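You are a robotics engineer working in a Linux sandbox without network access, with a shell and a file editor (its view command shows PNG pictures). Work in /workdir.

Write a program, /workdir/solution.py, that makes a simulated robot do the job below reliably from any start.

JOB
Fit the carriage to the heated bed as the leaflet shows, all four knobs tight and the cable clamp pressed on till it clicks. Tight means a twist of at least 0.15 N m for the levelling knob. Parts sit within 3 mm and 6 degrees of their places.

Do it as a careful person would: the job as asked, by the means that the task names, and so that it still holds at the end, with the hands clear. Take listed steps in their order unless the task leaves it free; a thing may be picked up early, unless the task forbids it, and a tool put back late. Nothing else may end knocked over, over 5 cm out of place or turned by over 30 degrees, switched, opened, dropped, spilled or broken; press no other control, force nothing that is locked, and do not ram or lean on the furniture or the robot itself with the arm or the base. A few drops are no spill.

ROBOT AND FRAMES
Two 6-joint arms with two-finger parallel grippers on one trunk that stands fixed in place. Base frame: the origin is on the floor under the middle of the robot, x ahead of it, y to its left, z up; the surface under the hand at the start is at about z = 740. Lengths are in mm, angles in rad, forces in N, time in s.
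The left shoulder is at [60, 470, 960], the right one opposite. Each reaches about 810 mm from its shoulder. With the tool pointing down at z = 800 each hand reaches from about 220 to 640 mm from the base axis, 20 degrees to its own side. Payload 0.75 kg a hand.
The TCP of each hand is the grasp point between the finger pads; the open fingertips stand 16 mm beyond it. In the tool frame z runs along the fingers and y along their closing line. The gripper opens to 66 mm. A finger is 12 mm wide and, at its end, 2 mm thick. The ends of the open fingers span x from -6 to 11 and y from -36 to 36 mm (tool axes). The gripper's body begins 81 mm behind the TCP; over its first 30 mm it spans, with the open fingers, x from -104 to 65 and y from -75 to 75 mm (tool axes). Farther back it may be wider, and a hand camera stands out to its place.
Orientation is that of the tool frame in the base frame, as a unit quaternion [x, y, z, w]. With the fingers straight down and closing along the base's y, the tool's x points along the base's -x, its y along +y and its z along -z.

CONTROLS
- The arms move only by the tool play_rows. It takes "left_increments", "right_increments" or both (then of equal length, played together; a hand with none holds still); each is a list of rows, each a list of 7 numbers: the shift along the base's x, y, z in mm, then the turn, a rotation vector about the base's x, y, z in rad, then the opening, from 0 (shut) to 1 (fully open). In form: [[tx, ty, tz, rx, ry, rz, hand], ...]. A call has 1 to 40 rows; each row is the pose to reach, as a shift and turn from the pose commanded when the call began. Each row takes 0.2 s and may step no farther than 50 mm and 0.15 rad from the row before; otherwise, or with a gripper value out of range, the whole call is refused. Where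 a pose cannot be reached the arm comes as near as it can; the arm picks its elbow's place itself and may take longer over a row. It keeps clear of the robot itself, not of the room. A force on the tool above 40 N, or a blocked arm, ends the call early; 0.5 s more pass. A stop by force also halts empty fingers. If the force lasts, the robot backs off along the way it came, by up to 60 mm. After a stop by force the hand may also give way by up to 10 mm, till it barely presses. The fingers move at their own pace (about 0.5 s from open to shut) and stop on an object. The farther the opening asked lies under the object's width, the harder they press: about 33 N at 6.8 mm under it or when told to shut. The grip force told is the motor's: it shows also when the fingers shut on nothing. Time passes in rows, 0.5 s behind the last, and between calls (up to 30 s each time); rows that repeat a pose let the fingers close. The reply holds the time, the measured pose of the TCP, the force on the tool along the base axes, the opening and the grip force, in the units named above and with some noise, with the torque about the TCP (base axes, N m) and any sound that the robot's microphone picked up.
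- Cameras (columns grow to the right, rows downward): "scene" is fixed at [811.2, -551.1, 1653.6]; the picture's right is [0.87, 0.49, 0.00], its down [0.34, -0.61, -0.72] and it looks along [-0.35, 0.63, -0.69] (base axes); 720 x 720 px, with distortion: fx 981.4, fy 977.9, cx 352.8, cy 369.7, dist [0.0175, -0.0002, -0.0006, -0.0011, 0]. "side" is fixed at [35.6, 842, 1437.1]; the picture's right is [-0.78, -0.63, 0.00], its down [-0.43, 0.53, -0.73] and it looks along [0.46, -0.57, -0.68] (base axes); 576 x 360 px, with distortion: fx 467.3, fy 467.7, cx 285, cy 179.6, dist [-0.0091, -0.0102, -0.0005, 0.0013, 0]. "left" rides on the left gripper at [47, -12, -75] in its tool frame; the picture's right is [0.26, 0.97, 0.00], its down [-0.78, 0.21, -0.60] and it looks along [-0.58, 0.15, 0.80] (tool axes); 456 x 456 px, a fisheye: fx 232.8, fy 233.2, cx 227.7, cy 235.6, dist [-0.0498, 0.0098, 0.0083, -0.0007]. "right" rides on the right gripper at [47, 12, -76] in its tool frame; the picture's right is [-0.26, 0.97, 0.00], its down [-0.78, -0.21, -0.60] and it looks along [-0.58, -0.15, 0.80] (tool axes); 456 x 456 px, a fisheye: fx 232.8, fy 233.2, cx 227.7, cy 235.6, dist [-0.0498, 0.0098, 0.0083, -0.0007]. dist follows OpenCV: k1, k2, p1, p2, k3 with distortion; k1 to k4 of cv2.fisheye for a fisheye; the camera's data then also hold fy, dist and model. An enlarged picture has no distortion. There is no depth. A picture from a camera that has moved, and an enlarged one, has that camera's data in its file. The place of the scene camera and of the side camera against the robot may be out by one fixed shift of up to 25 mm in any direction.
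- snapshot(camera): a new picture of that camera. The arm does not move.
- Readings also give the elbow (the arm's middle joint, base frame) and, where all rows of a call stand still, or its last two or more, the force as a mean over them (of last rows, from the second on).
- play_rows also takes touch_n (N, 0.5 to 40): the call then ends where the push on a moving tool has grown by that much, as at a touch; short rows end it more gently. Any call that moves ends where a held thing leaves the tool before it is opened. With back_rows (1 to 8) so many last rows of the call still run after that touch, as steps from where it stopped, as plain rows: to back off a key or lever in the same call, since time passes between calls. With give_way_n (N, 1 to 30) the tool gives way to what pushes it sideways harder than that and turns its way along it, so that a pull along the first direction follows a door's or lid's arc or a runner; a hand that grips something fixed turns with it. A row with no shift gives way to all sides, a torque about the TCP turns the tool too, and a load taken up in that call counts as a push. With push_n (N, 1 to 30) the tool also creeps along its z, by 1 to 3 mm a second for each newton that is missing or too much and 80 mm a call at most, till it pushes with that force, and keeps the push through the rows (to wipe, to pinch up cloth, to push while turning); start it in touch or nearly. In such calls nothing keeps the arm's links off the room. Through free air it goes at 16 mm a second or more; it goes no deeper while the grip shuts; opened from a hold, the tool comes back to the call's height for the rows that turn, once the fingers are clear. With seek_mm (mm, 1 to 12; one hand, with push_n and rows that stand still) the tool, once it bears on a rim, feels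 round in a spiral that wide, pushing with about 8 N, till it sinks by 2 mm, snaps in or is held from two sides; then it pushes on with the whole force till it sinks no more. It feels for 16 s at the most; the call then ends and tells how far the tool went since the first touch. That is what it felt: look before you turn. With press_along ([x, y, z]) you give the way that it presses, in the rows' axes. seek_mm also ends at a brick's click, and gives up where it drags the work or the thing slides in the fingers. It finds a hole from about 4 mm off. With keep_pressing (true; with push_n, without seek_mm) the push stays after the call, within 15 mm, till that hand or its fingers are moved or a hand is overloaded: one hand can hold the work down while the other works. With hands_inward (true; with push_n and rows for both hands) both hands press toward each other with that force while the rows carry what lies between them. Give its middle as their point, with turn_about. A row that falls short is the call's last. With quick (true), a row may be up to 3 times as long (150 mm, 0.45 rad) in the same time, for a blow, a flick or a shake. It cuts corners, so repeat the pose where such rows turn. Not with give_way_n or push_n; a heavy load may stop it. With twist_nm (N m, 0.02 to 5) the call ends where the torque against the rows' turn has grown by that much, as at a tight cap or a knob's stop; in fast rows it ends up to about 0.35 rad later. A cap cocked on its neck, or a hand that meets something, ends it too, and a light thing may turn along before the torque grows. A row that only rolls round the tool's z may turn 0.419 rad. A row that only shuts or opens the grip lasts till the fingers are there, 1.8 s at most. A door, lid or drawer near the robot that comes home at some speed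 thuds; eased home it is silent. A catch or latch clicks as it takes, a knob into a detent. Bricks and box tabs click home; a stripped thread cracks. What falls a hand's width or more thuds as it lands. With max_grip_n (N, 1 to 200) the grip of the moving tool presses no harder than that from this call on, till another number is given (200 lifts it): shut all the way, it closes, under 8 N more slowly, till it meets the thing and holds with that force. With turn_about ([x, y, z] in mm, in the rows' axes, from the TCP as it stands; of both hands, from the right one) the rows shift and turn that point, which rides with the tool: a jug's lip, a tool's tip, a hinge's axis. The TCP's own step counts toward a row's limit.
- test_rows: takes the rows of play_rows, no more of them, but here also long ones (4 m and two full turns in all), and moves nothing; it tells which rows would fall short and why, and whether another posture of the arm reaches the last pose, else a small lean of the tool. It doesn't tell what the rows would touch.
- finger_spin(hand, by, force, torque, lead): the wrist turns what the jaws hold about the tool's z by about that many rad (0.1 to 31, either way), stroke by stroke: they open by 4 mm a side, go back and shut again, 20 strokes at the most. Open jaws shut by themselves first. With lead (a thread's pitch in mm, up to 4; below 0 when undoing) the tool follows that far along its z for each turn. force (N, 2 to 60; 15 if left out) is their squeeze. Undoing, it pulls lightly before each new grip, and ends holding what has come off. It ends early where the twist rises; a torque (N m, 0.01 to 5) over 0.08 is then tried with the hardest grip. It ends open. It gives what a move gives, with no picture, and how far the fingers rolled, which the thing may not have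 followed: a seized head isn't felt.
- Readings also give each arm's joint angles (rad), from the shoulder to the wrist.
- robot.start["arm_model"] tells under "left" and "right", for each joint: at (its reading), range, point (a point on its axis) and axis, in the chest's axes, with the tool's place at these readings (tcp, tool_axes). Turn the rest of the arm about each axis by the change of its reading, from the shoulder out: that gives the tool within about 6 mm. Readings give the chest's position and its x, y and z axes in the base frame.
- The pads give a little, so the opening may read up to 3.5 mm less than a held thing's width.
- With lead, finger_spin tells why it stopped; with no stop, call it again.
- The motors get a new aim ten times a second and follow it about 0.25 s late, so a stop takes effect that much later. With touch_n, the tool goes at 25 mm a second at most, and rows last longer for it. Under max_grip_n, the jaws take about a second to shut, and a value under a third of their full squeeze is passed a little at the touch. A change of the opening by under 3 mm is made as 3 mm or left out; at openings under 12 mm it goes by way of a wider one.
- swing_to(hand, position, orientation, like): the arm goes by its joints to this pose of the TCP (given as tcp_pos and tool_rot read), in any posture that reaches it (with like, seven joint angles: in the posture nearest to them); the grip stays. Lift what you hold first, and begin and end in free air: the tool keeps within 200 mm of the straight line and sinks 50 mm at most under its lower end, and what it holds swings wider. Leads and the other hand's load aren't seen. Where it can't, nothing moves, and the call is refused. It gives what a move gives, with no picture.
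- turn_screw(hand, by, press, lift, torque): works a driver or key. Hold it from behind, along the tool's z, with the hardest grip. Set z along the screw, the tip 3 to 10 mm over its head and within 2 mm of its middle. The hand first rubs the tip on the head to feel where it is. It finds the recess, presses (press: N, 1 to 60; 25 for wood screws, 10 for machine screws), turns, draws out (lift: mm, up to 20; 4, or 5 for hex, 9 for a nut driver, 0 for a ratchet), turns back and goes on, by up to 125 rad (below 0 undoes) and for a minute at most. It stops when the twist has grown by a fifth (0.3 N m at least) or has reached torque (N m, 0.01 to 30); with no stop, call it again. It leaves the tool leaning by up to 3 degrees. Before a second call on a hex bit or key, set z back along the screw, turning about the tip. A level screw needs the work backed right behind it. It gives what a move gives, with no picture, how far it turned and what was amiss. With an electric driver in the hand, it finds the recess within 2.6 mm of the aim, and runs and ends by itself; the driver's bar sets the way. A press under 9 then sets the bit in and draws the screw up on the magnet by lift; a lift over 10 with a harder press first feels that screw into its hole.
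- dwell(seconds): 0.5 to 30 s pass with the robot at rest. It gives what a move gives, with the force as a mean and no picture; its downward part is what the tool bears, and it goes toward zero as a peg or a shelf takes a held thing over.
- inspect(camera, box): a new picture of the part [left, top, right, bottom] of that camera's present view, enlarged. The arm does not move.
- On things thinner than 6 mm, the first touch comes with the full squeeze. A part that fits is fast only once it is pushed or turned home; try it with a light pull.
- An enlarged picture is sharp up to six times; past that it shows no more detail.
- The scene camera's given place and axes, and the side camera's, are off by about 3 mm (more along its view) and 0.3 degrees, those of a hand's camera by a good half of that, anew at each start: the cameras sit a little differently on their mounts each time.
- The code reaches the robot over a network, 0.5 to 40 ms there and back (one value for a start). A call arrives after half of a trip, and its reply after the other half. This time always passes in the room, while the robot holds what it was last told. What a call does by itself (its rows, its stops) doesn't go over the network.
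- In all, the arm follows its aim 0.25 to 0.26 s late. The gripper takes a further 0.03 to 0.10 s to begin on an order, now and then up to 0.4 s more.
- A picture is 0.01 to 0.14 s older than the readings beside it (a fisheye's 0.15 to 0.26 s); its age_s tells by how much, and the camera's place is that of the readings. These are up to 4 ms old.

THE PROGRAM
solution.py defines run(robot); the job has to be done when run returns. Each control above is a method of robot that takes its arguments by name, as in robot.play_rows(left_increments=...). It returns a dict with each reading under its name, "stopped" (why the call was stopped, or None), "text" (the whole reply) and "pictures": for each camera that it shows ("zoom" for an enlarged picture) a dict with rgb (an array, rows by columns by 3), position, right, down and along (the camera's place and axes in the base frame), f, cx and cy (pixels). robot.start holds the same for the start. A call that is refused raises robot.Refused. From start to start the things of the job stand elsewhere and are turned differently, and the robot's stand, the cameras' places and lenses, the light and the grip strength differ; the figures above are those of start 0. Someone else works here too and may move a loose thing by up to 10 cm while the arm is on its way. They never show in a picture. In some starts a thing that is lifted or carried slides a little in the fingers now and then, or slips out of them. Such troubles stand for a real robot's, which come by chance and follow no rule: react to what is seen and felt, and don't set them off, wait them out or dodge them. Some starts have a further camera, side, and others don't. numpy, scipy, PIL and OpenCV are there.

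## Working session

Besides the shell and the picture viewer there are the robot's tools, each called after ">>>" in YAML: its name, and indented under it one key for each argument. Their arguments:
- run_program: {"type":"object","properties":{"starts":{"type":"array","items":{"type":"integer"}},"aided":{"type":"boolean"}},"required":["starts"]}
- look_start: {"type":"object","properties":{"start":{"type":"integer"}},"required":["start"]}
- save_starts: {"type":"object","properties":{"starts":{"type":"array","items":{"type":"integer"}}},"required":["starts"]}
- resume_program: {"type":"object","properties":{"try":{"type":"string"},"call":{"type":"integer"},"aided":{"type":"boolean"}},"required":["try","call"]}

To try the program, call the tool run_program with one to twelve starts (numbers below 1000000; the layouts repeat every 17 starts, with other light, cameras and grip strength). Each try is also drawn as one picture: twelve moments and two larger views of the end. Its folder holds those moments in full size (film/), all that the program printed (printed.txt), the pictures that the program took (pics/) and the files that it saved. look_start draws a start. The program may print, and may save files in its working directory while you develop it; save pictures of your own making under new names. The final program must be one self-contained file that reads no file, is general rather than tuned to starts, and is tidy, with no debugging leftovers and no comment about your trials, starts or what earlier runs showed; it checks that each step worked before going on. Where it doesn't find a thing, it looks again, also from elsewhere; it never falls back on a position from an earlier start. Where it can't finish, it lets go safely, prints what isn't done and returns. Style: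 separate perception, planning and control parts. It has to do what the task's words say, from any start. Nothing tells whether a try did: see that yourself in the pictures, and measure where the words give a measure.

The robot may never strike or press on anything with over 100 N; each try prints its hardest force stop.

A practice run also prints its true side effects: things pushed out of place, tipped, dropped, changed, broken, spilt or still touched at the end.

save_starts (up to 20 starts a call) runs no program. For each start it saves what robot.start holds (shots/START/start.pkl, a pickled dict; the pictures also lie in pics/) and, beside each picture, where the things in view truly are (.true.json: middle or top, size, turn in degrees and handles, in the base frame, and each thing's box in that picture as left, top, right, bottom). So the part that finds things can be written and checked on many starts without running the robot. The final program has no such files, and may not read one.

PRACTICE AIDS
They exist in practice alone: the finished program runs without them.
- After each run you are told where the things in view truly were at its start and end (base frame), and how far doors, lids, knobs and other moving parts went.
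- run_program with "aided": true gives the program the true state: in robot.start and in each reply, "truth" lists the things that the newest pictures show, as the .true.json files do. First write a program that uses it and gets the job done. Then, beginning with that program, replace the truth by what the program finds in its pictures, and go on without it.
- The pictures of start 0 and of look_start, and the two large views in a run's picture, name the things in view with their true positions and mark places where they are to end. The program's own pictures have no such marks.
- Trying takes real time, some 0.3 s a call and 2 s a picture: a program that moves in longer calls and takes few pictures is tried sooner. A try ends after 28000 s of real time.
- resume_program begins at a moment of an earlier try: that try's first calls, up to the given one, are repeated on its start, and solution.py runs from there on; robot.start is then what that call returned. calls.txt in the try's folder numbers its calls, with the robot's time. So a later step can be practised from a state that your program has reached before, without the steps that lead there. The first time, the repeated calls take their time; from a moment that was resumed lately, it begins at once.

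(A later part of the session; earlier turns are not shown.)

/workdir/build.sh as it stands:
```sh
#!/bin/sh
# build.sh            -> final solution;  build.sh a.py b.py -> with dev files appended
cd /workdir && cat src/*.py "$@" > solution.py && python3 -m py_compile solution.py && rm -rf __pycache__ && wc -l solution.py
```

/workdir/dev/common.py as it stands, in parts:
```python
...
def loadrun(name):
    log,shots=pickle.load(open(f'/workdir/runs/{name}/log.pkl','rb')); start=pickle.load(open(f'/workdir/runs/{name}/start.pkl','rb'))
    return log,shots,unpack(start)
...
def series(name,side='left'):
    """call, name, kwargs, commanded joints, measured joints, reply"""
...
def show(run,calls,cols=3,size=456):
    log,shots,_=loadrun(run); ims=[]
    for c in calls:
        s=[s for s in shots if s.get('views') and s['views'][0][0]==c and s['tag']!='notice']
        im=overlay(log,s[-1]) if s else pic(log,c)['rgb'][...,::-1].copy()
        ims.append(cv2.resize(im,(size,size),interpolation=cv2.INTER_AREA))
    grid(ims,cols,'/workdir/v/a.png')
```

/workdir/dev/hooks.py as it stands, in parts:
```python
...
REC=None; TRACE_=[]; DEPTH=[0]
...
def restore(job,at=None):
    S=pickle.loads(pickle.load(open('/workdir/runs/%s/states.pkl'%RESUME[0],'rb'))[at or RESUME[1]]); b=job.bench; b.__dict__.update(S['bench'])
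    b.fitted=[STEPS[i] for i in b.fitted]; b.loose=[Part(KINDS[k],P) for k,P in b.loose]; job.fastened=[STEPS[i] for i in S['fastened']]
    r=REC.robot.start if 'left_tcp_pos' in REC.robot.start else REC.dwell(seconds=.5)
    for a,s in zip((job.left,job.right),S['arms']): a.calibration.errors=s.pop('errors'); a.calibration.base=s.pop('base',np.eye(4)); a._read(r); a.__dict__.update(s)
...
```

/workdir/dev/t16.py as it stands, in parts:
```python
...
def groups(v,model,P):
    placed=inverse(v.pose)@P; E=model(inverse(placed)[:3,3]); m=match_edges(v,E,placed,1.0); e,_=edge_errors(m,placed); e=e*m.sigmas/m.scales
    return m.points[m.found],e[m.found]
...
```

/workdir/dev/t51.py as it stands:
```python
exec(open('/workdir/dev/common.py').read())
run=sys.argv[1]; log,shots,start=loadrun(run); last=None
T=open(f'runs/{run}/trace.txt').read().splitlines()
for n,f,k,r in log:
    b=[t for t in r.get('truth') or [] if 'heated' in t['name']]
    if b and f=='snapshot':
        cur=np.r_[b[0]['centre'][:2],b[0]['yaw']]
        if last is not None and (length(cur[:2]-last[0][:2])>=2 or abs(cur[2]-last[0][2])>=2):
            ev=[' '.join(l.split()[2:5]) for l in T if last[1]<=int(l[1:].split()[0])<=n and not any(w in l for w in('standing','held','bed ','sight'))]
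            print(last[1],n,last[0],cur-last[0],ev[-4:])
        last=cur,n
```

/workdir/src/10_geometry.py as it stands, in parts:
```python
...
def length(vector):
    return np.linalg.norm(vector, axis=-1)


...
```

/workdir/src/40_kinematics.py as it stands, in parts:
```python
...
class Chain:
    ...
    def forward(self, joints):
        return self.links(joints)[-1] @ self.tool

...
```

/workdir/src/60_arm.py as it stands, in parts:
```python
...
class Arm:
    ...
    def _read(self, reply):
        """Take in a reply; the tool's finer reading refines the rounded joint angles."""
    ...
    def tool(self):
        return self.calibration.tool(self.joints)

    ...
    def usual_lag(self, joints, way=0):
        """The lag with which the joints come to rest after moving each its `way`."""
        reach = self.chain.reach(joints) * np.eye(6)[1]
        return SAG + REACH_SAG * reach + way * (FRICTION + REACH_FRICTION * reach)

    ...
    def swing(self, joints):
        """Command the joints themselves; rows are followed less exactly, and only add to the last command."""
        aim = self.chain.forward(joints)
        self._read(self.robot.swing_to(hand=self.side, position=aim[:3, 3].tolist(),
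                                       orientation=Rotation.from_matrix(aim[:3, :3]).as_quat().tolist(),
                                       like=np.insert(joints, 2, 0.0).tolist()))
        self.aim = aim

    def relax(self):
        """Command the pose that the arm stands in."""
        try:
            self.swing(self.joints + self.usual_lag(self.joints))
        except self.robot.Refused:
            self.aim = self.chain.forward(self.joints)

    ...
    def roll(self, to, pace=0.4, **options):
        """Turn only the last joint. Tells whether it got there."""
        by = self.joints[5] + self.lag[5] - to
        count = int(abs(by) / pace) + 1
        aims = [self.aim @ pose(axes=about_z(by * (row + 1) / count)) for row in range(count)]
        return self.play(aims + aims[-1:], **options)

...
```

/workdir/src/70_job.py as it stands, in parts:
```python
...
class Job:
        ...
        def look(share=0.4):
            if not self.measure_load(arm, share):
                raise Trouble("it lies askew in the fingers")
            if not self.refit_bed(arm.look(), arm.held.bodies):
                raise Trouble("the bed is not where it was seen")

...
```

>>> run_program:
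  starts: [41,43,44,45]
  aided: true

```text
start 41: the program ran to its end; ended at 1655 s after 1223 calls; force stops 0; side effects: none; picture: runs/033_start41/film.png
truly, at the start (base frame, mm): heated bed middle [422.0, 272.0, 758.0], turned -86.0 degrees; bed carriage middle [390.0, 538.0, 752.0], turned -114.0 degrees; silicone spacer middle [386.0, 110.0, 749.0], turned -86.0 degrees; silicone spacer middle [340.0, 91.0, 749.0], turned -78.0 degrees; silicone spacer middle [445.0, -37.0, 749.0], turned -69.0 degrees; silicone spacer middle [307.0, -59.0, 749.0], turned -102.0 degrees; cable clamp middle [542.0, -39.0, 747.0], turned -60.0 degrees; levelling knob middle [434.0, 122.0, 747.0], turned -78.0 degrees; levelling knob middle [434.0, 44.0, 747.0], turned -78.0 degrees; levelling knob middle [551.0, 103.0, 747.0], turned -79.0 degrees; levelling knob middle [494.0, 28.0, 747.0], turned -87.0 degrees; terminal block middle [370.0, -280.0, 750.0], turned -90.0 degrees; leaflet middle [732.0, 183.0, 873.0], turned -80.0 degrees; plug-in relay middle [370.0, -335.0, 751.0], turned -90.0 degrees
truly, at the end (base frame, mm): heated bed middle [406.0, 412.0, 758.0], turned 174.0 degrees; bed carriage middle [407.0, 426.0, 773.0], turned 174.0 degrees; silicone spacer middle [328.0, 362.0, 752.0], turned 132.0 degrees; silicone spacer middle [487.0, 489.0, 752.0], turned -13.0 degrees; silicone spacer middle [471.0, 345.0, 752.0], turned -70.0 degrees; silicone spacer middle [344.0, 505.0, 752.0], turned 17.0 degrees; cable clamp middle [399.0, 348.0, 750.0], turned 174.0 degrees; levelling knob middle [328.0, 362.0, 772.0], turned -75.0 degrees; levelling knob middle [487.0, 489.0, 772.0], turned -44.0 degrees; levelling knob middle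 [471.0, 346.0, 772.0], turned -134.0 degrees; levelling knob middle [344.0, 505.0, 772.0], turned -38.0 degrees; plug-in relay middle [370.0, -390.0, 751.0], turned -90.0 degrees; plug-in relay middle [370.0, -335.0, 751.0], turned -90.0 degrees; terminal block middle [370.0, -280.0, 750.0], turned -90.0 degrees; main board middle [490.0, -370.0, 752.0], turned -90.0 degrees; controller casing middle [490.0, -530.0, 769.0], turned -90.0 degrees
cable clamp: the right arm sees too little of the bed
knob: the bed is not where it was seen
The carriage is fitted.
calls 1223 real 2026 s

start 43: the program ran to its end; ended at 1362 s after 1124 calls; force stops 0; side effects: none; picture: runs/033_start43/film.png
truly, at the start (base frame, mm): heated bed middle [421.0, 270.0, 758.0], turned -96.0 degrees; bed carriage middle [425.0, 541.0, 752.0], turned -73.0 degrees; silicone spacer middle [314.0, 137.0, 749.0], turned -69.0 degrees; silicone spacer middle [314.0, 91.0, 749.0], turned -64.0 degrees; silicone spacer middle [421.0, -15.0, 749.0], turned -75.0 degrees; silicone spacer middle [383.0, 67.0, 749.0], turned -61.0 degrees; cable clamp middle [514.0, 29.0, 747.0], turned -110.0 degrees; levelling knob middle [424.0, 116.0, 747.0], turned -76.0 degrees; levelling knob middle [437.0, 59.0, 747.0], turned -89.0 degrees; levelling knob middle [500.0, 119.0, 747.0], turned -94.0 degrees; levelling knob middle [562.0, 115.0, 747.0], turned -110.0 degrees; terminal block middle [370.0, -280.0, 750.0], turned -90.0 degrees; plug-in relay middle [370.0, -335.0, 751.0], turned -90.0 degrees
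truly, at the end (base frame, mm): heated bed middle [417.0, 276.0, 758.0], turned -98.0 degrees; bed carriage middle [405.0, 277.0, 773.0], turned -98.0 degrees; silicone spacer middle [344.0, 359.0, 752.0], turned 104.0 degrees; silicone spacer middle [323.0, 217.0, 752.0], turned 133.0 degrees; silicone spacer middle [486.0, 339.0, 752.0], turned 15.0 degrees; silicone spacer middle [465.0, 197.0, 752.0], turned -121.0 degrees; cable clamp middle [482.0, 267.0, 750.0], turned -99.0 degrees; levelling knob middle [343.0, 359.0, 772.0], turned 43.0 degrees; levelling knob middle [323.0, 217.0, 772.0], turned 47.0 degrees; levelling knob middle [465.0, 196.0, 772.0], turned -172.0 degrees; levelling knob middle [486.0, 339.0, 772.0], turned -66.0 degrees; plug-in relay middle [370.0, -390.0, 751.0], turned -90.0 degrees; plug-in relay middle [370.0, -335.0, 751.0], turned -90.0 degrees; terminal block middle [370.0, -280.0, 750.0], turned -90.0 degrees; main board middle [490.0, -370.0, 752.0], turned -90.0 degrees; controller casing middle [490.0, -530.0, 769.0], turned -90.0 degrees
The carriage is fitted.
calls 1124 real 1842 s

start 44: the program ran to its end; ended at 1368 s after 1101 calls; force stops 0; side effects: none; picture: runs/033_start44/film.png
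truly, at the start (base frame, mm): heated bed middle [413.0, 277.0, 758.0], turned -88.0 degrees; bed carriage middle [376.0, 536.0, 752.0], turned -95.0 degrees; silicone spacer middle [339.0, 129.0, 749.0], turned -60.0 degrees; silicone spacer middle [309.0, 39.0, 749.0], turned -115.0 degrees; silicone spacer middle [395.0, 2.0, 749.0], turned -74.0 degrees; silicone spacer middle [369.0, 91.0, 749.0], turned -108.0 degrees; cable clamp middle [515.0, -19.0, 747.0], turned -106.0 degrees; levelling knob middle [432.0, 105.0, 747.0], turned -93.0 degrees; levelling knob middle [452.0, 36.0, 747.0], turned -81.0 degrees; levelling knob middle [590.0, 237.0, 747.0], turned -71.0 degrees; levelling knob middle [604.0, 72.0, 747.0], turned -54.0 degrees; terminal block middle [370.0, -280.0, 750.0], turned -90.0 degrees; plug-in relay middle [370.0, -335.0, 751.0], turned -90.0 degrees
truly, at the end (base frame, mm): heated bed middle [404.0, 283.0, 758.0], turned -90.0 degrees; bed carriage middle [390.0, 283.0, 773.0], turned -90.0 degrees; silicone spacer middle [463.0, 210.0, 752.0], turned -113.0 degrees; silicone spacer middle [463.0, 355.0, 752.0], turned 156.0 degrees; silicone spacer middle [319.0, 212.0, 752.0], turned 111.0 degrees; silicone spacer middle [319.0, 356.0, 752.0], turned 53.0 degrees; cable clamp middle [469.0, 283.0, 750.0], turned -90.0 degrees; levelling knob middle [462.0, 211.0, 772.0], turned 0.0 degrees; levelling knob middle [463.0, 355.0, 772.0], turned 176.0 degrees; levelling knob middle [319.0, 355.0, 772.0], turned 34.0 degrees; levelling knob middle [318.0, 211.0, 772.0], turned 150.0 degrees; plug-in relay middle [370.0, -390.0, 751.0], turned -90.0 degrees; plug-in relay middle [370.0, -335.0, 751.0], turned -90.0 degrees; terminal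 block middle [370.0, -280.0, 750.0], turned -90.0 degrees; main board middle [490.0, -370.0, 752.0], turned -90.0 degrees; controller casing middle [490.0, -530.0, 769.0], turned -90.0 degrees
The carriage is fitted.
calls 1101 real 1800 s

start 45: the program ran to its end; ended at 1486 s after 1153 calls; force stops 0; side effects: none; picture: runs/033_start45/film.png
truly, at the start (base frame, mm): heated bed middle [416.0, 296.0, 758.0], turned -101.0 degrees; bed carriage middle [398.0, 541.0, 752.0], turned -102.0 degrees; silicone spacer middle [497.0, 68.0, 749.0], turned -92.0 degrees; silicone spacer middle [352.0, 57.0, 749.0], turned -83.0 degrees; silicone spacer middle [418.0, 7.0, 749.0], turned -113.0 degrees; silicone spacer middle [291.0, -67.0, 749.0], turned -77.0 degrees; cable clamp middle [593.0, -49.0, 747.0], turned -125.0 degrees; levelling knob middle [433.0, 110.0, 747.0], turned -76.0 degrees; levelling knob middle [421.0, 53.0, 747.0], turned -88.0 degrees; levelling knob middle [628.0, 143.0, 747.0], turned -74.0 degrees; levelling knob middle [552.0, 118.0, 747.0], turned -86.0 degrees; terminal block middle [370.0, -280.0, 750.0], turned -90.0 degrees; plug-in relay middle [370.0, -335.0, 751.0], turned -90.0 degrees; plug-in relay middle [370.0, -390.0, 751.0], turned -90.0 degrees; main board middle [490.0, -370.0, 752.0], turned -90.0 degrees
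truly, at the end (base frame, mm): heated bed middle [409.0, 300.0, 758.0], turned -103.0 degrees; bed carriage middle [395.0, 303.0, 773.0], turned -103.0 degrees; silicone spacer middle [450.0, 216.0, 752.0], turned -129.0 degrees; silicone spacer middle [342.0, 389.0, 752.0], turned 98.0 degrees; silicone spacer middle [482.0, 356.0, 752.0], turned 9.0 degrees; silicone spacer middle [310.0, 249.0, 752.0], turned 143.0 degrees; cable clamp middle [472.0, 285.0, 750.0], turned -103.0 degrees; levelling knob middle [450.0, 216.0, 772.0], turned -175.0 degrees; levelling knob middle [342.0, 389.0, 772.0], turned 51.0 degrees; levelling knob middle [309.0, 249.0, 772.0], turned 126.0 degrees; levelling knob middle [482.0, 356.0, 772.0], turned -77.0 degrees; plug-in relay middle [370.0, -390.0, 751.0], turned -90.0 degrees; plug-in relay middle [370.0, -335.0, 751.0], turned -90.0 degrees; terminal block middle [370.0, -280.0, 750.0], turned -90.0 degrees; main board middle [490.0, -370.0, 752.0], turned -90.0 degrees; controller casing middle [490.0, -530.0, 769.0], turned -90.0 degrees
The carriage is fitted.
calls 1153 real 1981 s
```

```bash
cd /workdir && grep -nE "=====|TROUBLE" runs/033_start41/trace.txt | cut -c1-150; grep -E "sight" runs/033_start41/trace.txt | cut -c1-220; python3 dev/t51.py 033_start41 | head -60
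```

```text
24:[60 117]===== 0 cable clamp T(422,272,758 y-86 t0)
30:[96 189]    TROUBLE in calibrate the right arm sees too little of the bed
35:[109 222]===== again 0 cable clamp T(422,272,758 y-86 t0)
92:[300 455]===== 1 spacer T(421,273,758 y-86 t0)
113:[361 515]===== 2 spacer T(421,273,758 y-86 t0)
134:[426 584]===== 3 spacer T(421,273,758 y-86 t0)
155:[490 658]===== 4 spacer T(421,273,758 y-86 t0)
176:[560 735]===== 5 carriage T(421,273,758 y-86 t0)
197:[620 812]===== 6 knob T(421,273,758 y-86 t0)
259:[756 986]===== 7 knob T(420,274,758 y-87 t0)
316:[867 1151]===== 8 knob T(411,268,758 y-92 t0)
383:[1019 1359]===== 9 knob T(407,411,758 y173 t0)
393:[1037 1387]  TROUBLE in land the bed is not where it was seen
402:[1066 1433]===== again 9 knob T(407,411,758 y173 t0)
[14 30] sight 1.00/498 dist 241 0.1
[18 38] sight 1.00/912 dist 313 0.7
[21 46] sight 0.94/878 dist 209 0.5
[24 53] sight 1.00/807 dist 216 1.2
[27 60] sight 0.88/634 dist 191 0.9
[31 67] sight 0.91/759 dist 359 1.2
[35 79] sight 1.00/538 dist 212 2.0
[38 86] sight 0.84/977 dist 207 1.1
[41 90] sight 0.84/809 dist 198 2.6
[41 90] sight 0.84/809 dist 198 2.6 misfit [1.6 0.5 0.6 1.8 0.8 1.7 2.2 1.6 2.6] err [ -0. -17.1 16.6 29.1 -16.8 -61. 1.2 -0.5 0. -0.7 -2.1 0.3]
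[89 178]    sight 0.62/885 dist 394 0.1
[93 182]    sight 0.80/906 dist 331 0.5
[120 248]    sight 0.93/908 dist 321 0.1 misfit [0.1] err [ 1.6 -4.3 -0.9 -67.3 29.5 -6.3 -0. -0. -0.2 -0.3 0.1 -0. ]
[124 254]    sight 0.71/765 dist 413 1.7
[131 265]    sight 0.77/691 dist 361 3.7
[135 272]    sight 0.72/591 dist 388 1.9
[139 277]    sight 0.81/914 dist 304 1.6
[143 282]    sight 0.80/1017 dist 430 2.6
[147 287]    sight 0.63/886 dist 392 1.9
[151 291]    sight 0.77/901 dist 336 2.1
[155 297]    sight 0.98/701 dist 374 1.2
[155 297]    sight 0.98/701 dist 374 1.2 misfit [1.9 4.1 4.7 1.3 3. 1.9 1.8 2.3 1.2] err [ -0. 5.5 -6.9 -66.7 30.7 -11.5 1.2 0.3 -4.1 0.7 1.8 -0.1]
684 759 [421. 272. -86.] [-1.  2. -1.] ['roll False (0.2,)', '7 knob T(420,274,758', 'fetch', 'pick left [429.87']
809 871 [420. 274. -87.] [-9. -6. -5.] ['roll False (0.2,)', '8 knob T(411,268,758', 'fetch', 'pick left [547.86']
940 1022 [411. 268. -92.] [ -4. 143. 265.] ['roll False (0.2,)', '9 knob T(407,411,758', 'fetch', 'pick left [490.4']
```

View /workdir/runs/033_start41/film.png

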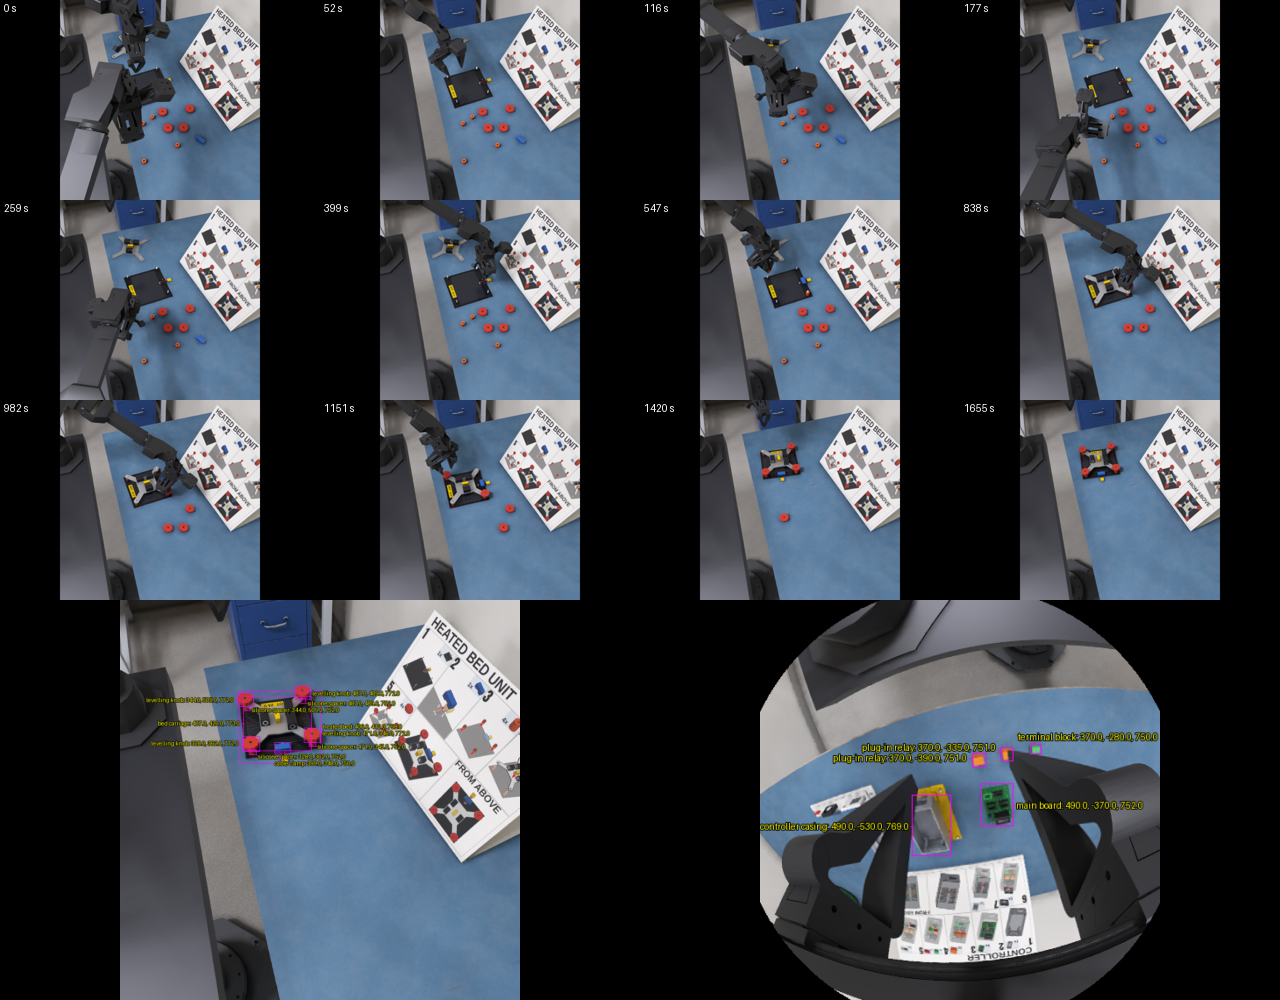

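```bash
cd /workdir && sed -n '316,383p' runs/033_start41/trace.txt | cut -c1-190 | grep -vE "settle|held|bed True"; cat dev/t52.py; for r in 033_start41 033_start43 033_start44 033_start45; do python3 dev/t52.py $r; python3 dev/t51.py $r; done
```

```text
[867 1151]===== 8 knob T(411,268,758 y-92 t0)
[867 1151] fetch
[867 1151]  pick left [547.86 97.35 742.48]
[872 1164]   standing knob 0.97/214 [548.18 97.29 743.12] [ 0.32 -0.06 0.63] T(551,103,747 y-79 t0)
[881 1175]   gripped left 35.1 tilt 0.15 open 52 yaw -0.61
[884 1178] land
[928 1222]  thread 15 end [ 1.39 -0.54 4.32 -0.32 -0.52 0.11 0.34] at entry [ 0.29 -0.03 0.09 -0.38]
[931 1223] release left
[934 1227] see_seated
[937 1228]  standing knob 0.93/206 [471. 333.39 771.89] [-0.56 0.48 2.62] T(472,338,777 y-2 t0)
[937 1228] tighten
[938 1230]  see_seated
[941 1231]   standing knob 0.91/198 [471.2 333.48 771.67] [-0.42 0.41 2.57] T(472,338,777 y-2 t0)
[948 1240]  gripped left 35.1 tilt 0.00 open 50 yaw 0.74
[949 1244]  roll True (0.4,) -2.74 w 35.1 T -0.01 lag -4.7
[952 1246]  standing knob 0.96/210 [470.86 333.91 771.38] [-0.34 0.42 -0.29] T(472,338,776 y136 t0)
[954 1252]  gripped left 36.2 tilt 0.00 open 50 yaw 2.36
[955 1255]  roll True (0.4,) -2.74 w 36.2 T 0.09 lag -12.5
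[958 1258]  standing knob 0.98/213 [470.34 335.46 770.78] [-0.52 1.55 -0.6 ] T(472,340,776 y-178 t0)
[962 1265]  gripped left 35.1 tilt 0.00 open 50 yaw 2.36
[963 1268]  roll True (0.4,) -2.74 w 35.1 T 0.01 lag -5.5
[966 1270]  standing knob 0.95/207 [470.03 335.44 770.14] [-0.31 -0.01 -0.64] T(471,340,775 y-133 t0)
[968 1276]  gripped left 36.2 tilt 0.00 open 50 yaw 2.37
[969 1279]  roll True (0.4,) -2.74 w 36.2 T 0.02 lag -5.3
[972 1282]  standing knob 0.98/214 [470.16 336.09 769.44] [ 0.13 0.64 -0.7 ] T(471,341,774 y-87 t0)
[974 1287]  gripped left 35.1 tilt 0.00 open 50 yaw 2.37
[975 1290]  roll True (0.4,) -2.75 w 35.1 T 0.01 lag -4.1
[978 1293]  standing knob 0.93/203 [469.22 337.09 768.88] [-0.94 1. -0.57] T(470,341,773 y-42 t0)
[980 1298]  gripped left 36.2 tilt 0.00 open 50 yaw 2.37
[981 1305]  roll True (0.2,) -2.74 w 36.2 T 0.03 lag -9.0
[984 1308]  standing knob 0.97/213 [469.25 337.95 767.86] [ 0.03 0.86 -1.01] T(470,342,773 y3 t0)
[995 1322]  gripped left 35.1 tilt 0.00 open 50 yaw 2.37
[996 1328]  roll True (0.2,) -2.75 w 35.1 T 0.05 lag 0.1
[999 1330]  standing knob 0.93/203 [469.24 340.21 767.11] [-0.01 2.25 -0.76] T(470,345,772 y48 t0)
[1001 1336]  gripped left 36.2 tilt 0.00 open 50 yaw 2.38
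[1002 1342]   ! play_rows {'twist_nm': 0.22} stopped in row 19 (left hand): the torque grew by the amount asked; the commanded pose is now the measured one None
[1003 1342]  roll False (0.2,) -0.60 w 35.1 T 0.13 lag -7.1
[1006 1345]  standing knob 0.81/176 [470.17 339.29 767.35] [ 0.93 -0.92 0.24] T(471,344,772 y-127 t0)
[1013 1352]  gripped left 35.4 tilt 0.00 open 50 yaw -0.97
[1014 1354]   ! play_rows {'twist_nm': 0.22} stopped in row 3 (left hand): the torque grew by the amount asked; the commanded pose is now the measured one None
[1015 1354]  roll False (0.2,) -0.70 w 35.1 T 0.03 lag -3.3
[1018 1357]  standing knob 0.79/171 [470.73 339.98 767.12] [ 0.56 0.69 -0.23] T(472,344,772 y-134 t0)
[1019 1359]===== 9 knob T(407,411,758 y173 t0)
exec(open('/workdir/dev/common.py').read())
run=sys.argv[1]; log,shots,start=loadrun(run); arm=Arm(Fake(start),'left')
stops=[n for n,f,k,r in log if 'twist_nm' in k and r.get('stopped')]
L={n:(f,k,r) for n,f,k,r in log}
def tr(n,way,near):
    while not (L[n][0]=='snapshot' and L[n][2].get('truth')): n+=way
    T=L[n][2]['truth']; kb=min([t for t in T if 'knob' in t['name']],key=lambda t:length(np.array(t['centre'][:2])-near)); b=[t for t in T if 'heated' in t['name']][0]
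    return kb['yaw'],b['yaw'],kb['centre'],b['centre']
for n in stops:
    J=[]
    for m in (n-2,n-1,n,n+1,n+2):
        "left_grip_width" in L[m][2] and arm._read(L[m][2]); J.append(arm.joints[5])
    near=arm.tool[:2,3]; a,b=tr(n,-1,near),tr(n,1,near)
    print(n,L[n][2]['stopped'][11:18],'j5',np.array(J)*57.3,'hand %.0f'%((J[-1]-J[0])*57.3),'knob %.0f bed %.0f'%(wrapped(b[0]-a[0],360),b[1]-a[1]),np.subtract(b[2],a[2]),np.subtract(b[3],a[3]),'T',[L[m][2]['left_ft_torque'][2] for m in (n-1,n,n+1,n+2)],'w',L[n-1][2]['left_grip_width'],L[n][2]['left_grip_width'])
print(L[stops[0]][2]['text']); print([t for t in L[stops[0]+4][2]['truth'] if 'knob' in t['name']][0])
745 row 16  j5 [157.   157.41  -6.32  -6.09  -6.07] hand -163 knob -39 bed -1 [-2.  0. -5.] [-1.  2.  0.] T [-0.03, -0.34, -0.03, 0.02] w 36.2 36.2
751 row 3 ( j5 [ -6.07  -6.07 -13.13 -12.49 -12.78] hand -7 knob -39 bed -1 [-2.  0. -5.] [-1.  2.  0.] T [0.02, -0.28, 0.09, 0.08] w 36.2 35.1
862 row 3 ( j5 [157.01 157.01 152.04 152.6  153.11] hand -4 knob -43 bed -5 [-2.  2. -5.] [-9. -6.  0.] T [0.04, -0.43, 0.1, 0.01] w 35.4 35.1
1002 row 19  j5 [157.28 157.53 -34.79 -34.38 -34.38] hand -192 knob -132 bed 265 [ 0.  6. -5.] [ -4. 143.   0.] T [0.05, -0.3, 0.13, 0.05] w 36.2 35.4
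1014 row 3 ( j5 [-34.71 -34.51 -40.01 -39.83 -39.83] hand -5 knob -132 bed 265 [ 0.  6. -5.] [ -4. 143.   0.] T [0.03, -0.38, 0.03, 0.03] w 35.4 35.1
684 759 [421. 272. -86.] [-1.  2. -1.] ['roll False (0.2,)', '7 knob T(420,274,758', 'fetch', 'pick left [429.87']
809 871 [420. 274. -87.] [-9. -6. -5.] ['roll False (0.2,)', '8 knob T(411,268,758', 'fetch', 'pick left [547.86']
940 1022 [411. 268. -92.] [ -4. 143. 265.] ['roll False (0.2,)', '9 knob T(407,411,758', 'fetch', 'pick left [490.4']
758 row 15  j5 [157.1  157.61   4.9    5.09   5.11] hand -152 knob -29 bed 0 [-1. -1. -5.] [-1. -1.  0.] T [-0.04, -0.36, 0.05, -0.02] w 35.4 35.4
764 row 3 ( j5 [ 5.11  5.08 -2.19 -2.02 -2.  ] hand -7 knob -29 bed 0 [-1. -1. -5.] [-1. -1.  0.] T [0.04, -0.41, 0.04, 0.0] w 35.2 35.2
873 row 28  j5 [ 156.82  157.91 -147.32 -147.03 -147.43] hand -304 knob -39 bed -1 [-2.  3. -5.] [-3.  3.  0.] T [0.02, -0.3, -0.02, -0.02] w 35.2 35.2
883 row 3 ( j5 [157.69 157.62 142.34 142.62 142.22] hand -15 knob -39 bed -1 [-2.  3. -5.] [-3.  3.  0.] T [-0.03, -0.4, -0.04, 0.0] w 35.4 35.4
995 row 9 ( j5 [156.84 157.24  71.01  71.24  71.22] hand -86 knob -27 bed 0 [-1.  3. -5.] [0. 3. 0.] T [-0.02, -0.36, -0.01, -0.01] w 36.2 35.6
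1001 row 3 ( j5 [71.22 71.2  56.89 57.17 56.89] hand -14 knob -27 bed 0 [-1.  3. -5.] [0. 3. 0.] T [-0.04, -0.29, 0.09, 0.05] w 35.6 35.2
821 892 [421. 269. -97.] [-3.  3. -1.] ['roll False (0.2,)', '8 knob T(418,272,758', 'fetch', 'pick left [571.09']
942 1009 [418. 272. -97.] [0. 3. 0.] ['roll False (0.2,)', '9 knob T(418,275,758', 'fetch', 'pick left [446.08']
658 row 15  j5 [157.01 157.42  -0.56  -0.3   -0.28] hand -157 knob -44 bed 0 [ 0.  1. -5.] [0. 0. 0.] T [0.0, -0.34, 0.0, 0.02] w 35.5 35.2
668 row 3 ( j5 [-0.2  -0.3  -9.29 -8.87 -9.12] hand -9 knob -44 bed 0 [ 0.  1. -5.] [0. 0. 0.] T [0.08, -0.41, 0.11, 0.09] w 35.2 35.5
809 row 3 ( j5 [157.01 157.65 132.54 132.53 132.82] hand -24 knob -56 bed 0 [-3.  2. -5.] [-4.  2.  0.] T [0.04, -0.23, 0.1, 0.06] w 35.5 35.5
921 row 9 ( j5 [156.89 157.29  77.59  77.8   77.8 ] hand -79 knob -33 bed 0 [-1.  0. -5.] [-1.  0.  0.] T [-0.05, -0.22, 0.05, 0.04] w 36.2 35.2
934 row 3 ( j5 [77.51 77.51 57.91 58.12 58.12] hand -19 knob -33 bed 0 [-1.  0. -5.] [-1.  0.  0.] T [-0.07, -0.28, 0.01, 0.09] w 35.5 35.2
754 817 [413. 279. -88.] [-4.  2.  0.] ['roll False (0.2,)', '8 knob T(409,281,758', 'fetch', 'pick left [457.46']
751 row 18  j5 [157.51 157.51 -32.19 -31.93 -31.91] hand -189 knob -57 bed 0 [ 1.  1. -5.] [1. 1. 0.] T [0.02, -0.39, -0.02, 0.0] w 35.7 35.5
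760 row 2 ( j5 [-32.02 -32.21 -36.32 -36.11 -36.11] hand -4 knob -57 bed 0 [ 1.  1. -5.] [1. 1. 0.] T [-0.01, -0.49, -0.01, 0.02] w 35.3 35.3
878 row 3 ( j5 [157.11 157.39 141.54 142.01 142.01] hand -15 knob -42 bed -1 [-1.  2. -5.] [-2.  1.  0.] T [-0.1, -0.34, 0.14, 0.05] w 35.5 35.5
994 row 11  j5 [157.11 157.39  49.61  49.79  49.79] hand -107 knob -33 bed 1 [-3.  1. -5.] [-3.  0.  0.] T [-0.01, -0.25, -0.05, -0.03] w 36.1 35.3
1009 row 3 ( j5 [50.02 50.02 44.13 44.32 44.32] hand -6 knob -33 bed 1 [-3.  1. -5.] [-3.  0.  0.] T [0.01, -0.35, -0.05, -0.01] w 35.3 35.3
166 189 [ 416.  296. -101.] [-2.  0.  0.] ['thread 13 end', 'lower 7 end', 'release left']
821 887 [ 414.  297. -101.] [-2.  1. -1.] ['roll False (0.2,)', '8 knob T(412,298,758', 'fetch', 'pick left [555.85']
937 1017 [ 412.  298. -102.] [-3.  0.  1.] ['roll False (0.2,)', '9 knob T(409,298,758', 'fetch', 'pick left [629.33']Traceback (most recent call last):
  File "/workdir/dev/t52.py", line 13, in <module>
    near=arm.tool[:2,3]; a,b=tr(n,-1,near),tr(n,1,near)
                                           ~~^^^^^^^^^^
  File "/workdir/dev/t52.py", line 6, in tr
    while not (L[n][0]=='snapshot' and L[n][2].get('truth')): n+=way
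               ~^^^
KeyError: 1224
Traceback (most recent call last):
  File "/workdir/dev/t52.py", line 13, in <module>
    near=arm.tool[:2,3]; a,b=tr(n,-1,near),tr(n,1,near)
                                           ~~^^^^^^^^^^
  File "/workdir/dev/t52.py", line 6, in tr
    while not (L[n][0]=='snapshot' and L[n][2].get('truth')): n+=way
               ~^^^
KeyError: 1125
Traceback (most recent call last):
  File "/workdir/dev/t52.py", line 13, in <module>
    near=arm.tool[:2,3]; a,b=tr(n,-1,near),tr(n,1,near)
                                           ~~^^^^^^^^^^
  File "/workdir/dev/t52.py", line 6, in tr
    while not (L[n][0]=='snapshot' and L[n][2].get('truth')): n+=way
               ~^^^
KeyError: 1102
Traceback (most recent call last):
  File "/workdir/dev/t52.py", line 13, in <module>
    near=arm.tool[:2,3]; a,b=tr(n,-1,near),tr(n,1,near)
                                           ~~^^^^^^^^^^
  File "/workdir/dev/t52.py", line 6, in tr
    while not (L[n][0]=='snapshot' and L[n][2].get('truth')): n+=way
               ~^^^
KeyError: 1154
```

```bash
cd /workdir && cat > dev/x_twist.py <<'E'
RESUME=('033_start41',1001)
def _x(job):
    restore(job,867); arm=job.left; arm.opening=0; arm.relax()
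    def tr():
        arm.look(); T=REC.truth; kb=min([t for t in T if 'knob' in t['name']],key=lambda t:length(np.array(t['centre'][:2])-arm.tool[:2,3])); b=[t for t in T if 'heated' in t['name']]
        return kb['yaw'],b and b[0]['yaw'],b and b[0]['centre'],kb
    print(tr())
    arm.roll(arm.joints[5]-1.1,0.2); arm.relax(); cmd=arm.joints+arm.usual_lag(arm.joints)
    for i in range(48):
        cmd[5]-=0.025; arm.swing(cmd); T0=arm.reply['left_ft_torque'][2]; l0=cmd[5]-arm.joints[5]
        arm._read(REC.dwell(seconds=1.0))
        print(i,'j5 %.1f'%(arm.joints[5]*57.3),'lag %.1f %.1f'%(l0*1e3,(cmd[5]-arm.joints[5])*1e3),'T',T0,arm.reply['left_ft_torque'],'F',arm.reply['left_ft_force'],'w',arm.width,*(tr()[:3] if i%2 else []))
    print(arm.reply['text'])
    raise Enough
Job.run=_x
E
./build.sh dev/hooks.py dev/x_twist.py; sed -n 1000,1004p runs/033_start41/calls.txt | cut -c1-150
```

```text
1849 solution.py
1000 1334.1 s play_rows
1001 1335.5 s play_rows
1002 1341.7 s play_rows
1003 1342.5 s swing_to
1004 1344.3 s play_rows
```

>>> resume_program:
  try: "033_start41"
  call: 1001
  aided: true

```text
start 41: the program ran to its end; ended at 1477 s after 149 calls; force stops 0; side effects: hb knob2 is still touched; picture: runs/034_start41/film.png
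truly, at the start (base frame, mm): heated bed middle [422.0, 272.0, 758.0], turned -86.0 degrees; bed carriage middle [390.0, 538.0, 752.0], turned -114.0 degrees; silicone spacer middle [386.0, 110.0, 749.0], turned -86.0 degrees; silicone spacer middle [340.0, 91.0, 749.0], turned -78.0 degrees; silicone spacer middle [445.0, -37.0, 749.0], turned -69.0 degrees; silicone spacer middle [307.0, -59.0, 749.0], turned -102.0 degrees; cable clamp middle [542.0, -39.0, 747.0], turned -60.0 degrees; levelling knob middle [434.0, 122.0, 747.0], turned -78.0 degrees; levelling knob middle [434.0, 44.0, 747.0], turned -78.0 degrees; levelling knob middle [551.0, 103.0, 747.0], turned -79.0 degrees; levelling knob middle [494.0, 28.0, 747.0], turned -87.0 degrees; terminal block middle [370.0, -280.0, 750.0], turned -90.0 degrees; leaflet middle [732.0, 183.0, 873.0], turned -80.0 degrees; plug-in relay middle [370.0, -335.0, 751.0], turned -90.0 degrees
truly, at the end (base frame, mm): heated bed middle [398.0, 286.0, 758.0], turned -103.0 degrees; bed carriage middle [385.0, 288.0, 773.0], turned -103.0 degrees; silicone spacer middle [439.0, 203.0, 752.0], turned -145.0 degrees; silicone spacer middle [331.0, 375.0, 752.0], turned 71.0 degrees; silicone spacer middle [472.0, 343.0, 752.0], turned 13.0 degrees; silicone spacer middle [299.0, 235.0, 752.0], turned 101.0 degrees; cable clamp middle [461.0, 271.0, 750.0], turned -103.0 degrees; levelling knob middle [439.0, 202.0, 772.0], turned 8.0 degrees; levelling knob middle [331.0, 375.0, 772.0], turned 39.0 degrees; levelling knob middle [471.0, 343.0, 772.0], turned -66.0 degrees; levelling knob middle [494.0, 28.0, 747.0], turned -87.0 degrees; plug-in relay middle [370.0, -390.0, 751.0], turned -90.0 degrees; plug-in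 relay middle [370.0, -335.0, 751.0], turned -90.0 degrees; leaflet middle [732.0, 183.0, 873.0], turned -80.0 degrees; terminal block middle [370.0, -280.0, 750.0], turned -90.0 degrees; main board middle [490.0, -370.0, 752.0], turned -90.0 degrees
F [0.0, -1.4, -0.4] w 35.4
31 j5 50.8 lag -25.8 -17.8 T 0.27 [-0.1, -0.13, 0.18] F [0.9, -0.9, -0.1] w 35.4 -49.0 -95.0 [406.0, 277.0, 758.0]
32 j5 49.3 lag -22.7 -15.7 T 0.3 [-0.1, -0.08, 0.21] F [0.3, -2.3, 0.3] w 35.4
33 j5 47.8 lag -23.4 -15.0 T 0.37 [-0.07, -0.01, 0.27] F [1.1, -1.2, 0.1] w 35.1 -50.0 -96.0 [406.0, 277.0, 758.0]
34 j5 46.8 lag -36.5 -22.9 T 0.44 [0.16, 0.01, 0.32] F [0.7, -1.1, 0.1] w 35.1
35 j5 45.5 lag -35.6 -24.5 T 0.48 [-0.09, -0.02, 0.35] F [1.7, -1.5, 0.2] w 35.1 -51.0 -96.0 [405.0, 277.0, 758.0]
36 j5 44.0 lag -32.8 -23.9 T 0.4 [0.18, -0.02, 0.33] F [1.2, -2.1, -0.1] w 35.1
37 j5 43.0 lag -39.8 -30.6 T 0.64 [-0.1, 0.11, 0.46] F [2.9, -1.6, 0.7] w 35.1 -53.0 -96.0 [405.0, 277.0, 758.0]
38 j5 41.1 lag -29.7 -22.5 T 0.46 [0.19, 0.06, 0.38] F [1.4, -2.0, 0.7] w 35.1
39 j5 40.1 lag -39.9 -30.9 T 0.68 [-0.15, 0.12, 0.53] F [0.4, -1.6, 0.1] w 35.1 -55.0 -97.0 [404.0, 278.0, 758.0]
40 j5 37.9 lag -22.4 -16.7 T 0.37 [0.25, 0.02, 0.28] F [0.4, -1.9, 0.6] w 35.1
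41 j5 37.3 lag -38.7 -31.6 T 0.6 [-0.26, 0.1, 0.5] F [1.7, -1.7, 0.6] w 35.1 -58.0 -98.0 [402.0, 280.0, 758.0]
42 j5 35.3 lag -30.4 -21.9 T 0.43 [0.26, 0.06, 0.35] F [0.8, -1.5, 0.4] w 35.1
43 j5 34.4 lag -41.7 -30.8 T 0.64 [-0.23, 0.09, 0.57] F [0.9, -2.4, -0.3] w 35.1 -61.0 -99.0 [401.0, 281.0, 758.0]
44 j5 33.2 lag -44.0 -34.7 T 0.63 [-0.25, 0.11, 0.44] F [1.6, -2.3, -0.1] w 35.1
45 j5 30.8 lag -25.8 -18.6 T 0.39 [0.25, 0.0, 0.28] F [1.3, -2.4, 0.5] w 35.1 -64.0 -101.0 [399.0, 284.0, 758.0]
46 j5 30.1 lag -37.9 -30.5 T 0.61 [-0.3, 0.11, 0.47] F [1.4, -0.9, 0.4] w 35.1
47 j5 28.0 lag -22.9 -19.5 T 0.33 [0.23, 0.06, 0.26] F [2.1, -2.8, 0.3] w 35.1 -66.0 -103.0 [398.0, 286.0, 758.0]
clock: 1477.0
left_tcp_pos: [471.8, 342.3, 787.9]
left_tool_rot: [-0.081, 0.997, 0.011, -0.003]
left_ft_force: [0.7, -2.1, 0.0]
left_mean force: [1.15, -2.56, -0.16]
left_ft_torque: [0.22, 0.02, 0.2]
left_grip_width: 35.1
left_grasp_force: 32.9
left_joint angles: [0.309, 0.55, 0.0, 1.737, -0.024, 0.869, 0.487]
left_elbow: [258.1, 406.9, 1184.8]
right_tcp_pos: [262.3, -389.9, 1022.3]
right_tool_rot: [0.016, 0.999, 0.038, 0.006]
right_ft_force: [-0.6, 0.2, 0.1]
right_mean force: [-0.03, -0.04, -0.2]
right_ft_torque: [-0.03, -0.02, 0.02]
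right_grip_width: 51.3
right_grasp_force: 0.1
right_joint angles: [0.314, -0.489, 0.0, 2.164, 0.07, 1.431, 0.337]
right_elbow: [-24.1, -497.0, 1253.0]
chest position: [-0.0, 0.1, 960.1]
chest axes: [[1.0, 0.0, 0.0], [0.0, 1.0, 0.0], [0.0, 0.0, 1.0]]
calls 1150 real 458 s
```

```bash
cd /workdir && head -36 runs/034_start41/printed.txt | cut -c1-330
```

```text
(48.0, -91.0, [410.0, 273.0, 758.0], {'name': 'levelling knob', 'centre': [470.0, 345.0, 772.0], 'size': [37.0, 37.0, 14.0], 'yaw': 48.0, 'tilt': 0, 'foot_top_z': [765.0, 779.0]})
0 j5 94.9 lag -15.9 -11.8 T 0.19 [-0.03, -0.29, 0.14] F [-4.8, 2.4, -0.1] w 36.2
1 j5 93.6 lag -19.4 -14.5 T 0.2 [-0.04, -0.3, 0.11] F [-2.9, 0.8, -0.1] w 36.2 -16.0 -91.0 [411.0, 274.0, 758.0]
2 j5 92.4 lag -21.5 -18.5 T 0.19 [0.01, -0.04, 0.17] F [-0.1, -1.2, 0.4] w 36.2
3 j5 90.7 lag -18.6 -13.7 T 0.24 [0.01, 0.02, 0.21] F [1.1, -1.7, -0.5] w 36.2 -19.0 -91.0 [411.0, 274.0, 758.0]
4 j5 89.5 lag -22.8 -17.6 T 0.25 [0.0, -0.03, 0.24] F [0.9, -1.3, -0.6] w 36.2
5 j5 87.9 lag -19.6 -14.5 T 0.23 [-0.01, -0.23, 0.17] F [-3.7, 0.2, -0.9] w 36.2 -22.0 -91.0 [411.0, 274.0, 758.0]
6 j5 86.7 lag -23.9 -19.0 T 0.28 [0.02, 0.01, 0.22] F [0.2, 0.0, -1.1] w 36.2
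7 j5 85.2 lag -23.1 -17.7 T 0.29 [0.02, 0.0, 0.21] F [1.9, -1.2, 0.2] w 36.2 -24.0 -91.0 [411.0, 274.0, 758.0]
8 j5 83.9 lag -26.7 -20.1 T 0.3 [0.06, -0.01, 0.2] F [0.7, -0.4, 1.0] w 36.2
9 j5 82.5 lag -26.2 -20.8 T 0.32 [0.03, -0.01, 0.27] F [1.4, -0.3, 0.8] w 36.2 -27.0 -91.0 [411.0, 274.0, 758.0]
10 j5 80.9 lag -24.9 -17.8 T 0.33 [0.04, -0.01, 0.25] F [1.8, 0.0, -0.3] w 36.2
11 j5 79.5 lag -25.6 -18.6 T 0.37 [0.01, 0.0, 0.26] F [0.0, 0.6, -1.0] w 36.2 -30.0 -91.0 [410.0, 274.0, 758.0]
12 j5 78.0 lag -23.8 -16.8 T 0.36 [0.04, -0.02, 0.23] F [0.3, -1.1, -0.6] w 36.2
13 j5 76.7 lag -27.1 -20.0 T 0.4 [0.04, 0.02, 0.25] F [1.8, -1.5, -0.7] w 36.2 -33.0 -91.0 [410.0, 274.0, 758.0]
14 j5 75.2 lag -26.8 -17.8 T 0.39 [0.02, 0.0, 0.31] F [1.7, -1.7, 0.0] w 36.2
15 j5 73.8 lag -27.5 -19.0 T 0.42 [0.0, -0.02, 0.32] F [2.0, -2.8, 0.2] w 36.2 -35.0 -92.0 [410.0, 274.0, 758.0]
16 j5 72.3 lag -26.7 -17.6 T 0.39 [0.13, 0.08, 0.29] F [0.5, -1.5, 0.3] w 36.2
17 j5 70.9 lag -34.0 -17.9 T 0.46 [0.04, 0.02, 0.27] F [0.8, -1.3, -0.8] w 36.2 -38.0 -92.0 [409.0, 274.0, 758.0]
18 j5 69.4 lag -25.9 -17.1 T 0.44 [0.1, 0.06, 0.33] F [1.2, -0.9, -0.3] w 36.2
19 j5 68.5 lag -38.5 -26.3 T 0.52 [0.07, 0.03, 0.38] F [-0.1, -1.8, 0.0] w 36.2 -40.0 -93.0 [409.0, 275.0, 758.0]
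20 j5 67.0 lag -28.5 -24.8 T 0.49 [-0.18, -0.07, 0.35] F [-0.2, -1.8, 0.0] w 36.2
21 j5 65.1 lag -23.9 -16.8 T 0.37 [0.05, 0.01, 0.26] F [1.3, -2.0, 0.0] w 36.2 -43.0 -95.0 [407.0, 277.0, 758.0]
22 j5 63.7 lag -27.5 -17.7 T 0.44 [0.12, 0.12, 0.35] F [1.3, -1.8, 0.0] w 36.2
23 j5 62.7 lag -37.7 -25.0 T 0.48 [0.24, 0.1, 0.34] F [0.4, -1.6, 0.3] w 36.2 -45.0 -95.0 [406.0, 277.0, 758.0]
24 j5 61.1 lag -30.8 -21.8 T 0.43 [0.11, 0.08, 0.33] F [0.8, -1.5, 0.0] w 36.2
25 j5 59.3 lag -25.7 -15.6 T 0.42 [0.13, 0.09, 0.27] F [1.6, -2.5, -1.7] w 36.2 -46.0 -95.0 [406.0, 277.0, 758.0]
26 j5 58.2 lag -35.4 -21.6 T 0.44 [0.01, -0.03, 0.28] F [1.3, -1.4, -0.2] w 36.2
27 j5 56.8 lag -28.9 -22.1 T 0.37 [0.11, -0.04, 0.3] F [1.1, -1.5, 1.0] w 35.9 -47.0 -95.0 [406.0, 277.0, 758.0]
28 j5 54.9 lag -19.0 -14.1 T 0.26 [-0.14, -0.11, 0.24] F [0.1, -0.8, 0.1] w 35.6
29 j5 53.4 lag -19.6 -12.4 T 0.38 [0.15, 0.09, 0.26] F [1.0, -0.7, 0.3] w 35.6 -48.0 -95.0 [406.0, 277.0, 758.0]
30 j5 52.1 lag -20.7 -14.6 T 0.29 [0.06, -0.06, 0.25] F [0.0, -1.4, -0.4] w 35.4
31 j5 50.8 lag -25.8 -17.8 T 0.27 [-0.1, -0.13, 0.18] F [0.9, -0.9, -0.1] w 35.4 -49.0 -95.0 [406.0, 277.0, 758.0]
32 j5 49.3 lag -22.7 -15.7 T 0.3 [-0.1, -0.08, 0.21] F [0.3, -2.3, 0.3] w 35.4
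33 j5 47.8 lag -23.4 -15.0 T 0.37 [-0.07, -0.01, 0.27] F [1.1, -1.2, 0.1] w 35.1 -50.0 -96.0 [406.0, 277.0, 758.0]
34 j5 46.8 lag -36.5 -22.9 T 0.44 [0.16, 0.01, 0.32] F [0.7, -1.1, 0.1] w 35.1
```

```bash
cd /workdir && python3 - <<'E'
import re,numpy as np
R=[]
for l in open('runs/034_start41/printed.txt'):
    m=re.match(r'\d+ j5 (\S+) lag (\S+) (\S+) T (\S+) \[(\S+), (\S+), (\S+)\]',l)
    if m: R.append([float(x) for x in m.groups()])
R=np.array(R)
for L,T in((1,3),(2,6)):
    p=np.polyfit(-R[:,L],R[:,T],1); print(p,np.std(R[:,T]-np.polyval(p,-R[:,L])), (R[:,T]/-R[:,L]).mean())
E
python3 - <<'E'
exec(open('/workdir/dev/common.py').read())
# roll lag and torque in free air / running strokes, per run
for run in ['033_start41','033_start43','033_start44','033_start45','031_start18','031_start23']:
    arm,S=series(run); A=[];B=[]
    for n,f,k,c,j,r in S:
        ax=arm.chain.forward(j)[:3,2]; T=np.dot(r['left_ft_torque'],ax)
        if 'twist_nm' in k and not r['stopped']: A.append(((c-j)[5]*1e3,T))
        if f=='swing_to': B.append(((c-j)[5]*1e3,T))
    A=np.array(A);B=np.array(B); print(run,'running',A.mean(0),A.std(0),'swing fit',np.polyfit(B[:,0],B[:,1],1)*1e3,B.std(0), arm.chain.limits[5])
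E
```

```text
[ 0.01581763 -0.04820194] 0.05272202402120128 0.013995447540387729
[ 0.01539854 -0.01505759] 0.04938021411717993 0.014640096323611898
033_start41 running [-5.82 -0.06] [5.63 0.08] swing fit [ 1.95 -5.56] [2.9  0.04] [-3.05  3.05]
033_start43 running [-8.73 -0.09] [4.89 0.07] swing fit [1.06 4.23] [3.24 0.04] [-3.05  3.05]
033_start44 running [-6.79 -0.08] [7.04 0.09] swing fit [-1.18 -2.65] [4.2  0.04] [-3.05  3.05]
033_start45 running [-8.34 -0.09] [4.67 0.07] swing fit [1.42 3.42] [3.96 0.04] [-3.05  3.05]
031_start18 running [-6.76 -0.07] [2.34 0.04] swing fit [ 2.05 -0.66] [2.49 0.03] [-3.05  3.05]
031_start23 running [-7.1  -0.08] [3.39 0.05] swing fit [7.59 8.89] [3.4  0.05] [-3.05  3.05]
```

```bash
cd /workdir && python3 - <<'E'
exec(open('dev/common.py').read())
log,shots,start=loadrun('033_start41')
c=[n for n,f,k,r in log if 60<n<=96 and f in('snapshot','inspect')]
print([(n,f) for n,f,k,r in log if 60<n<=96 and f in('snapshot','inspect')])
show('033_start41',c[1:13],4,380)
E
```

```text
[(63, 'snapshot'), (67, 'snapshot'), (70, 'snapshot'), (73, 'snapshot'), (76, 'snapshot'), (79, 'snapshot'), (82, 'snapshot'), (85, 'snapshot'), (88, 'snapshot'), (89, 'inspect'), (92, 'snapshot'), (93, 'inspect'), (96, 'snapshot')]
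```

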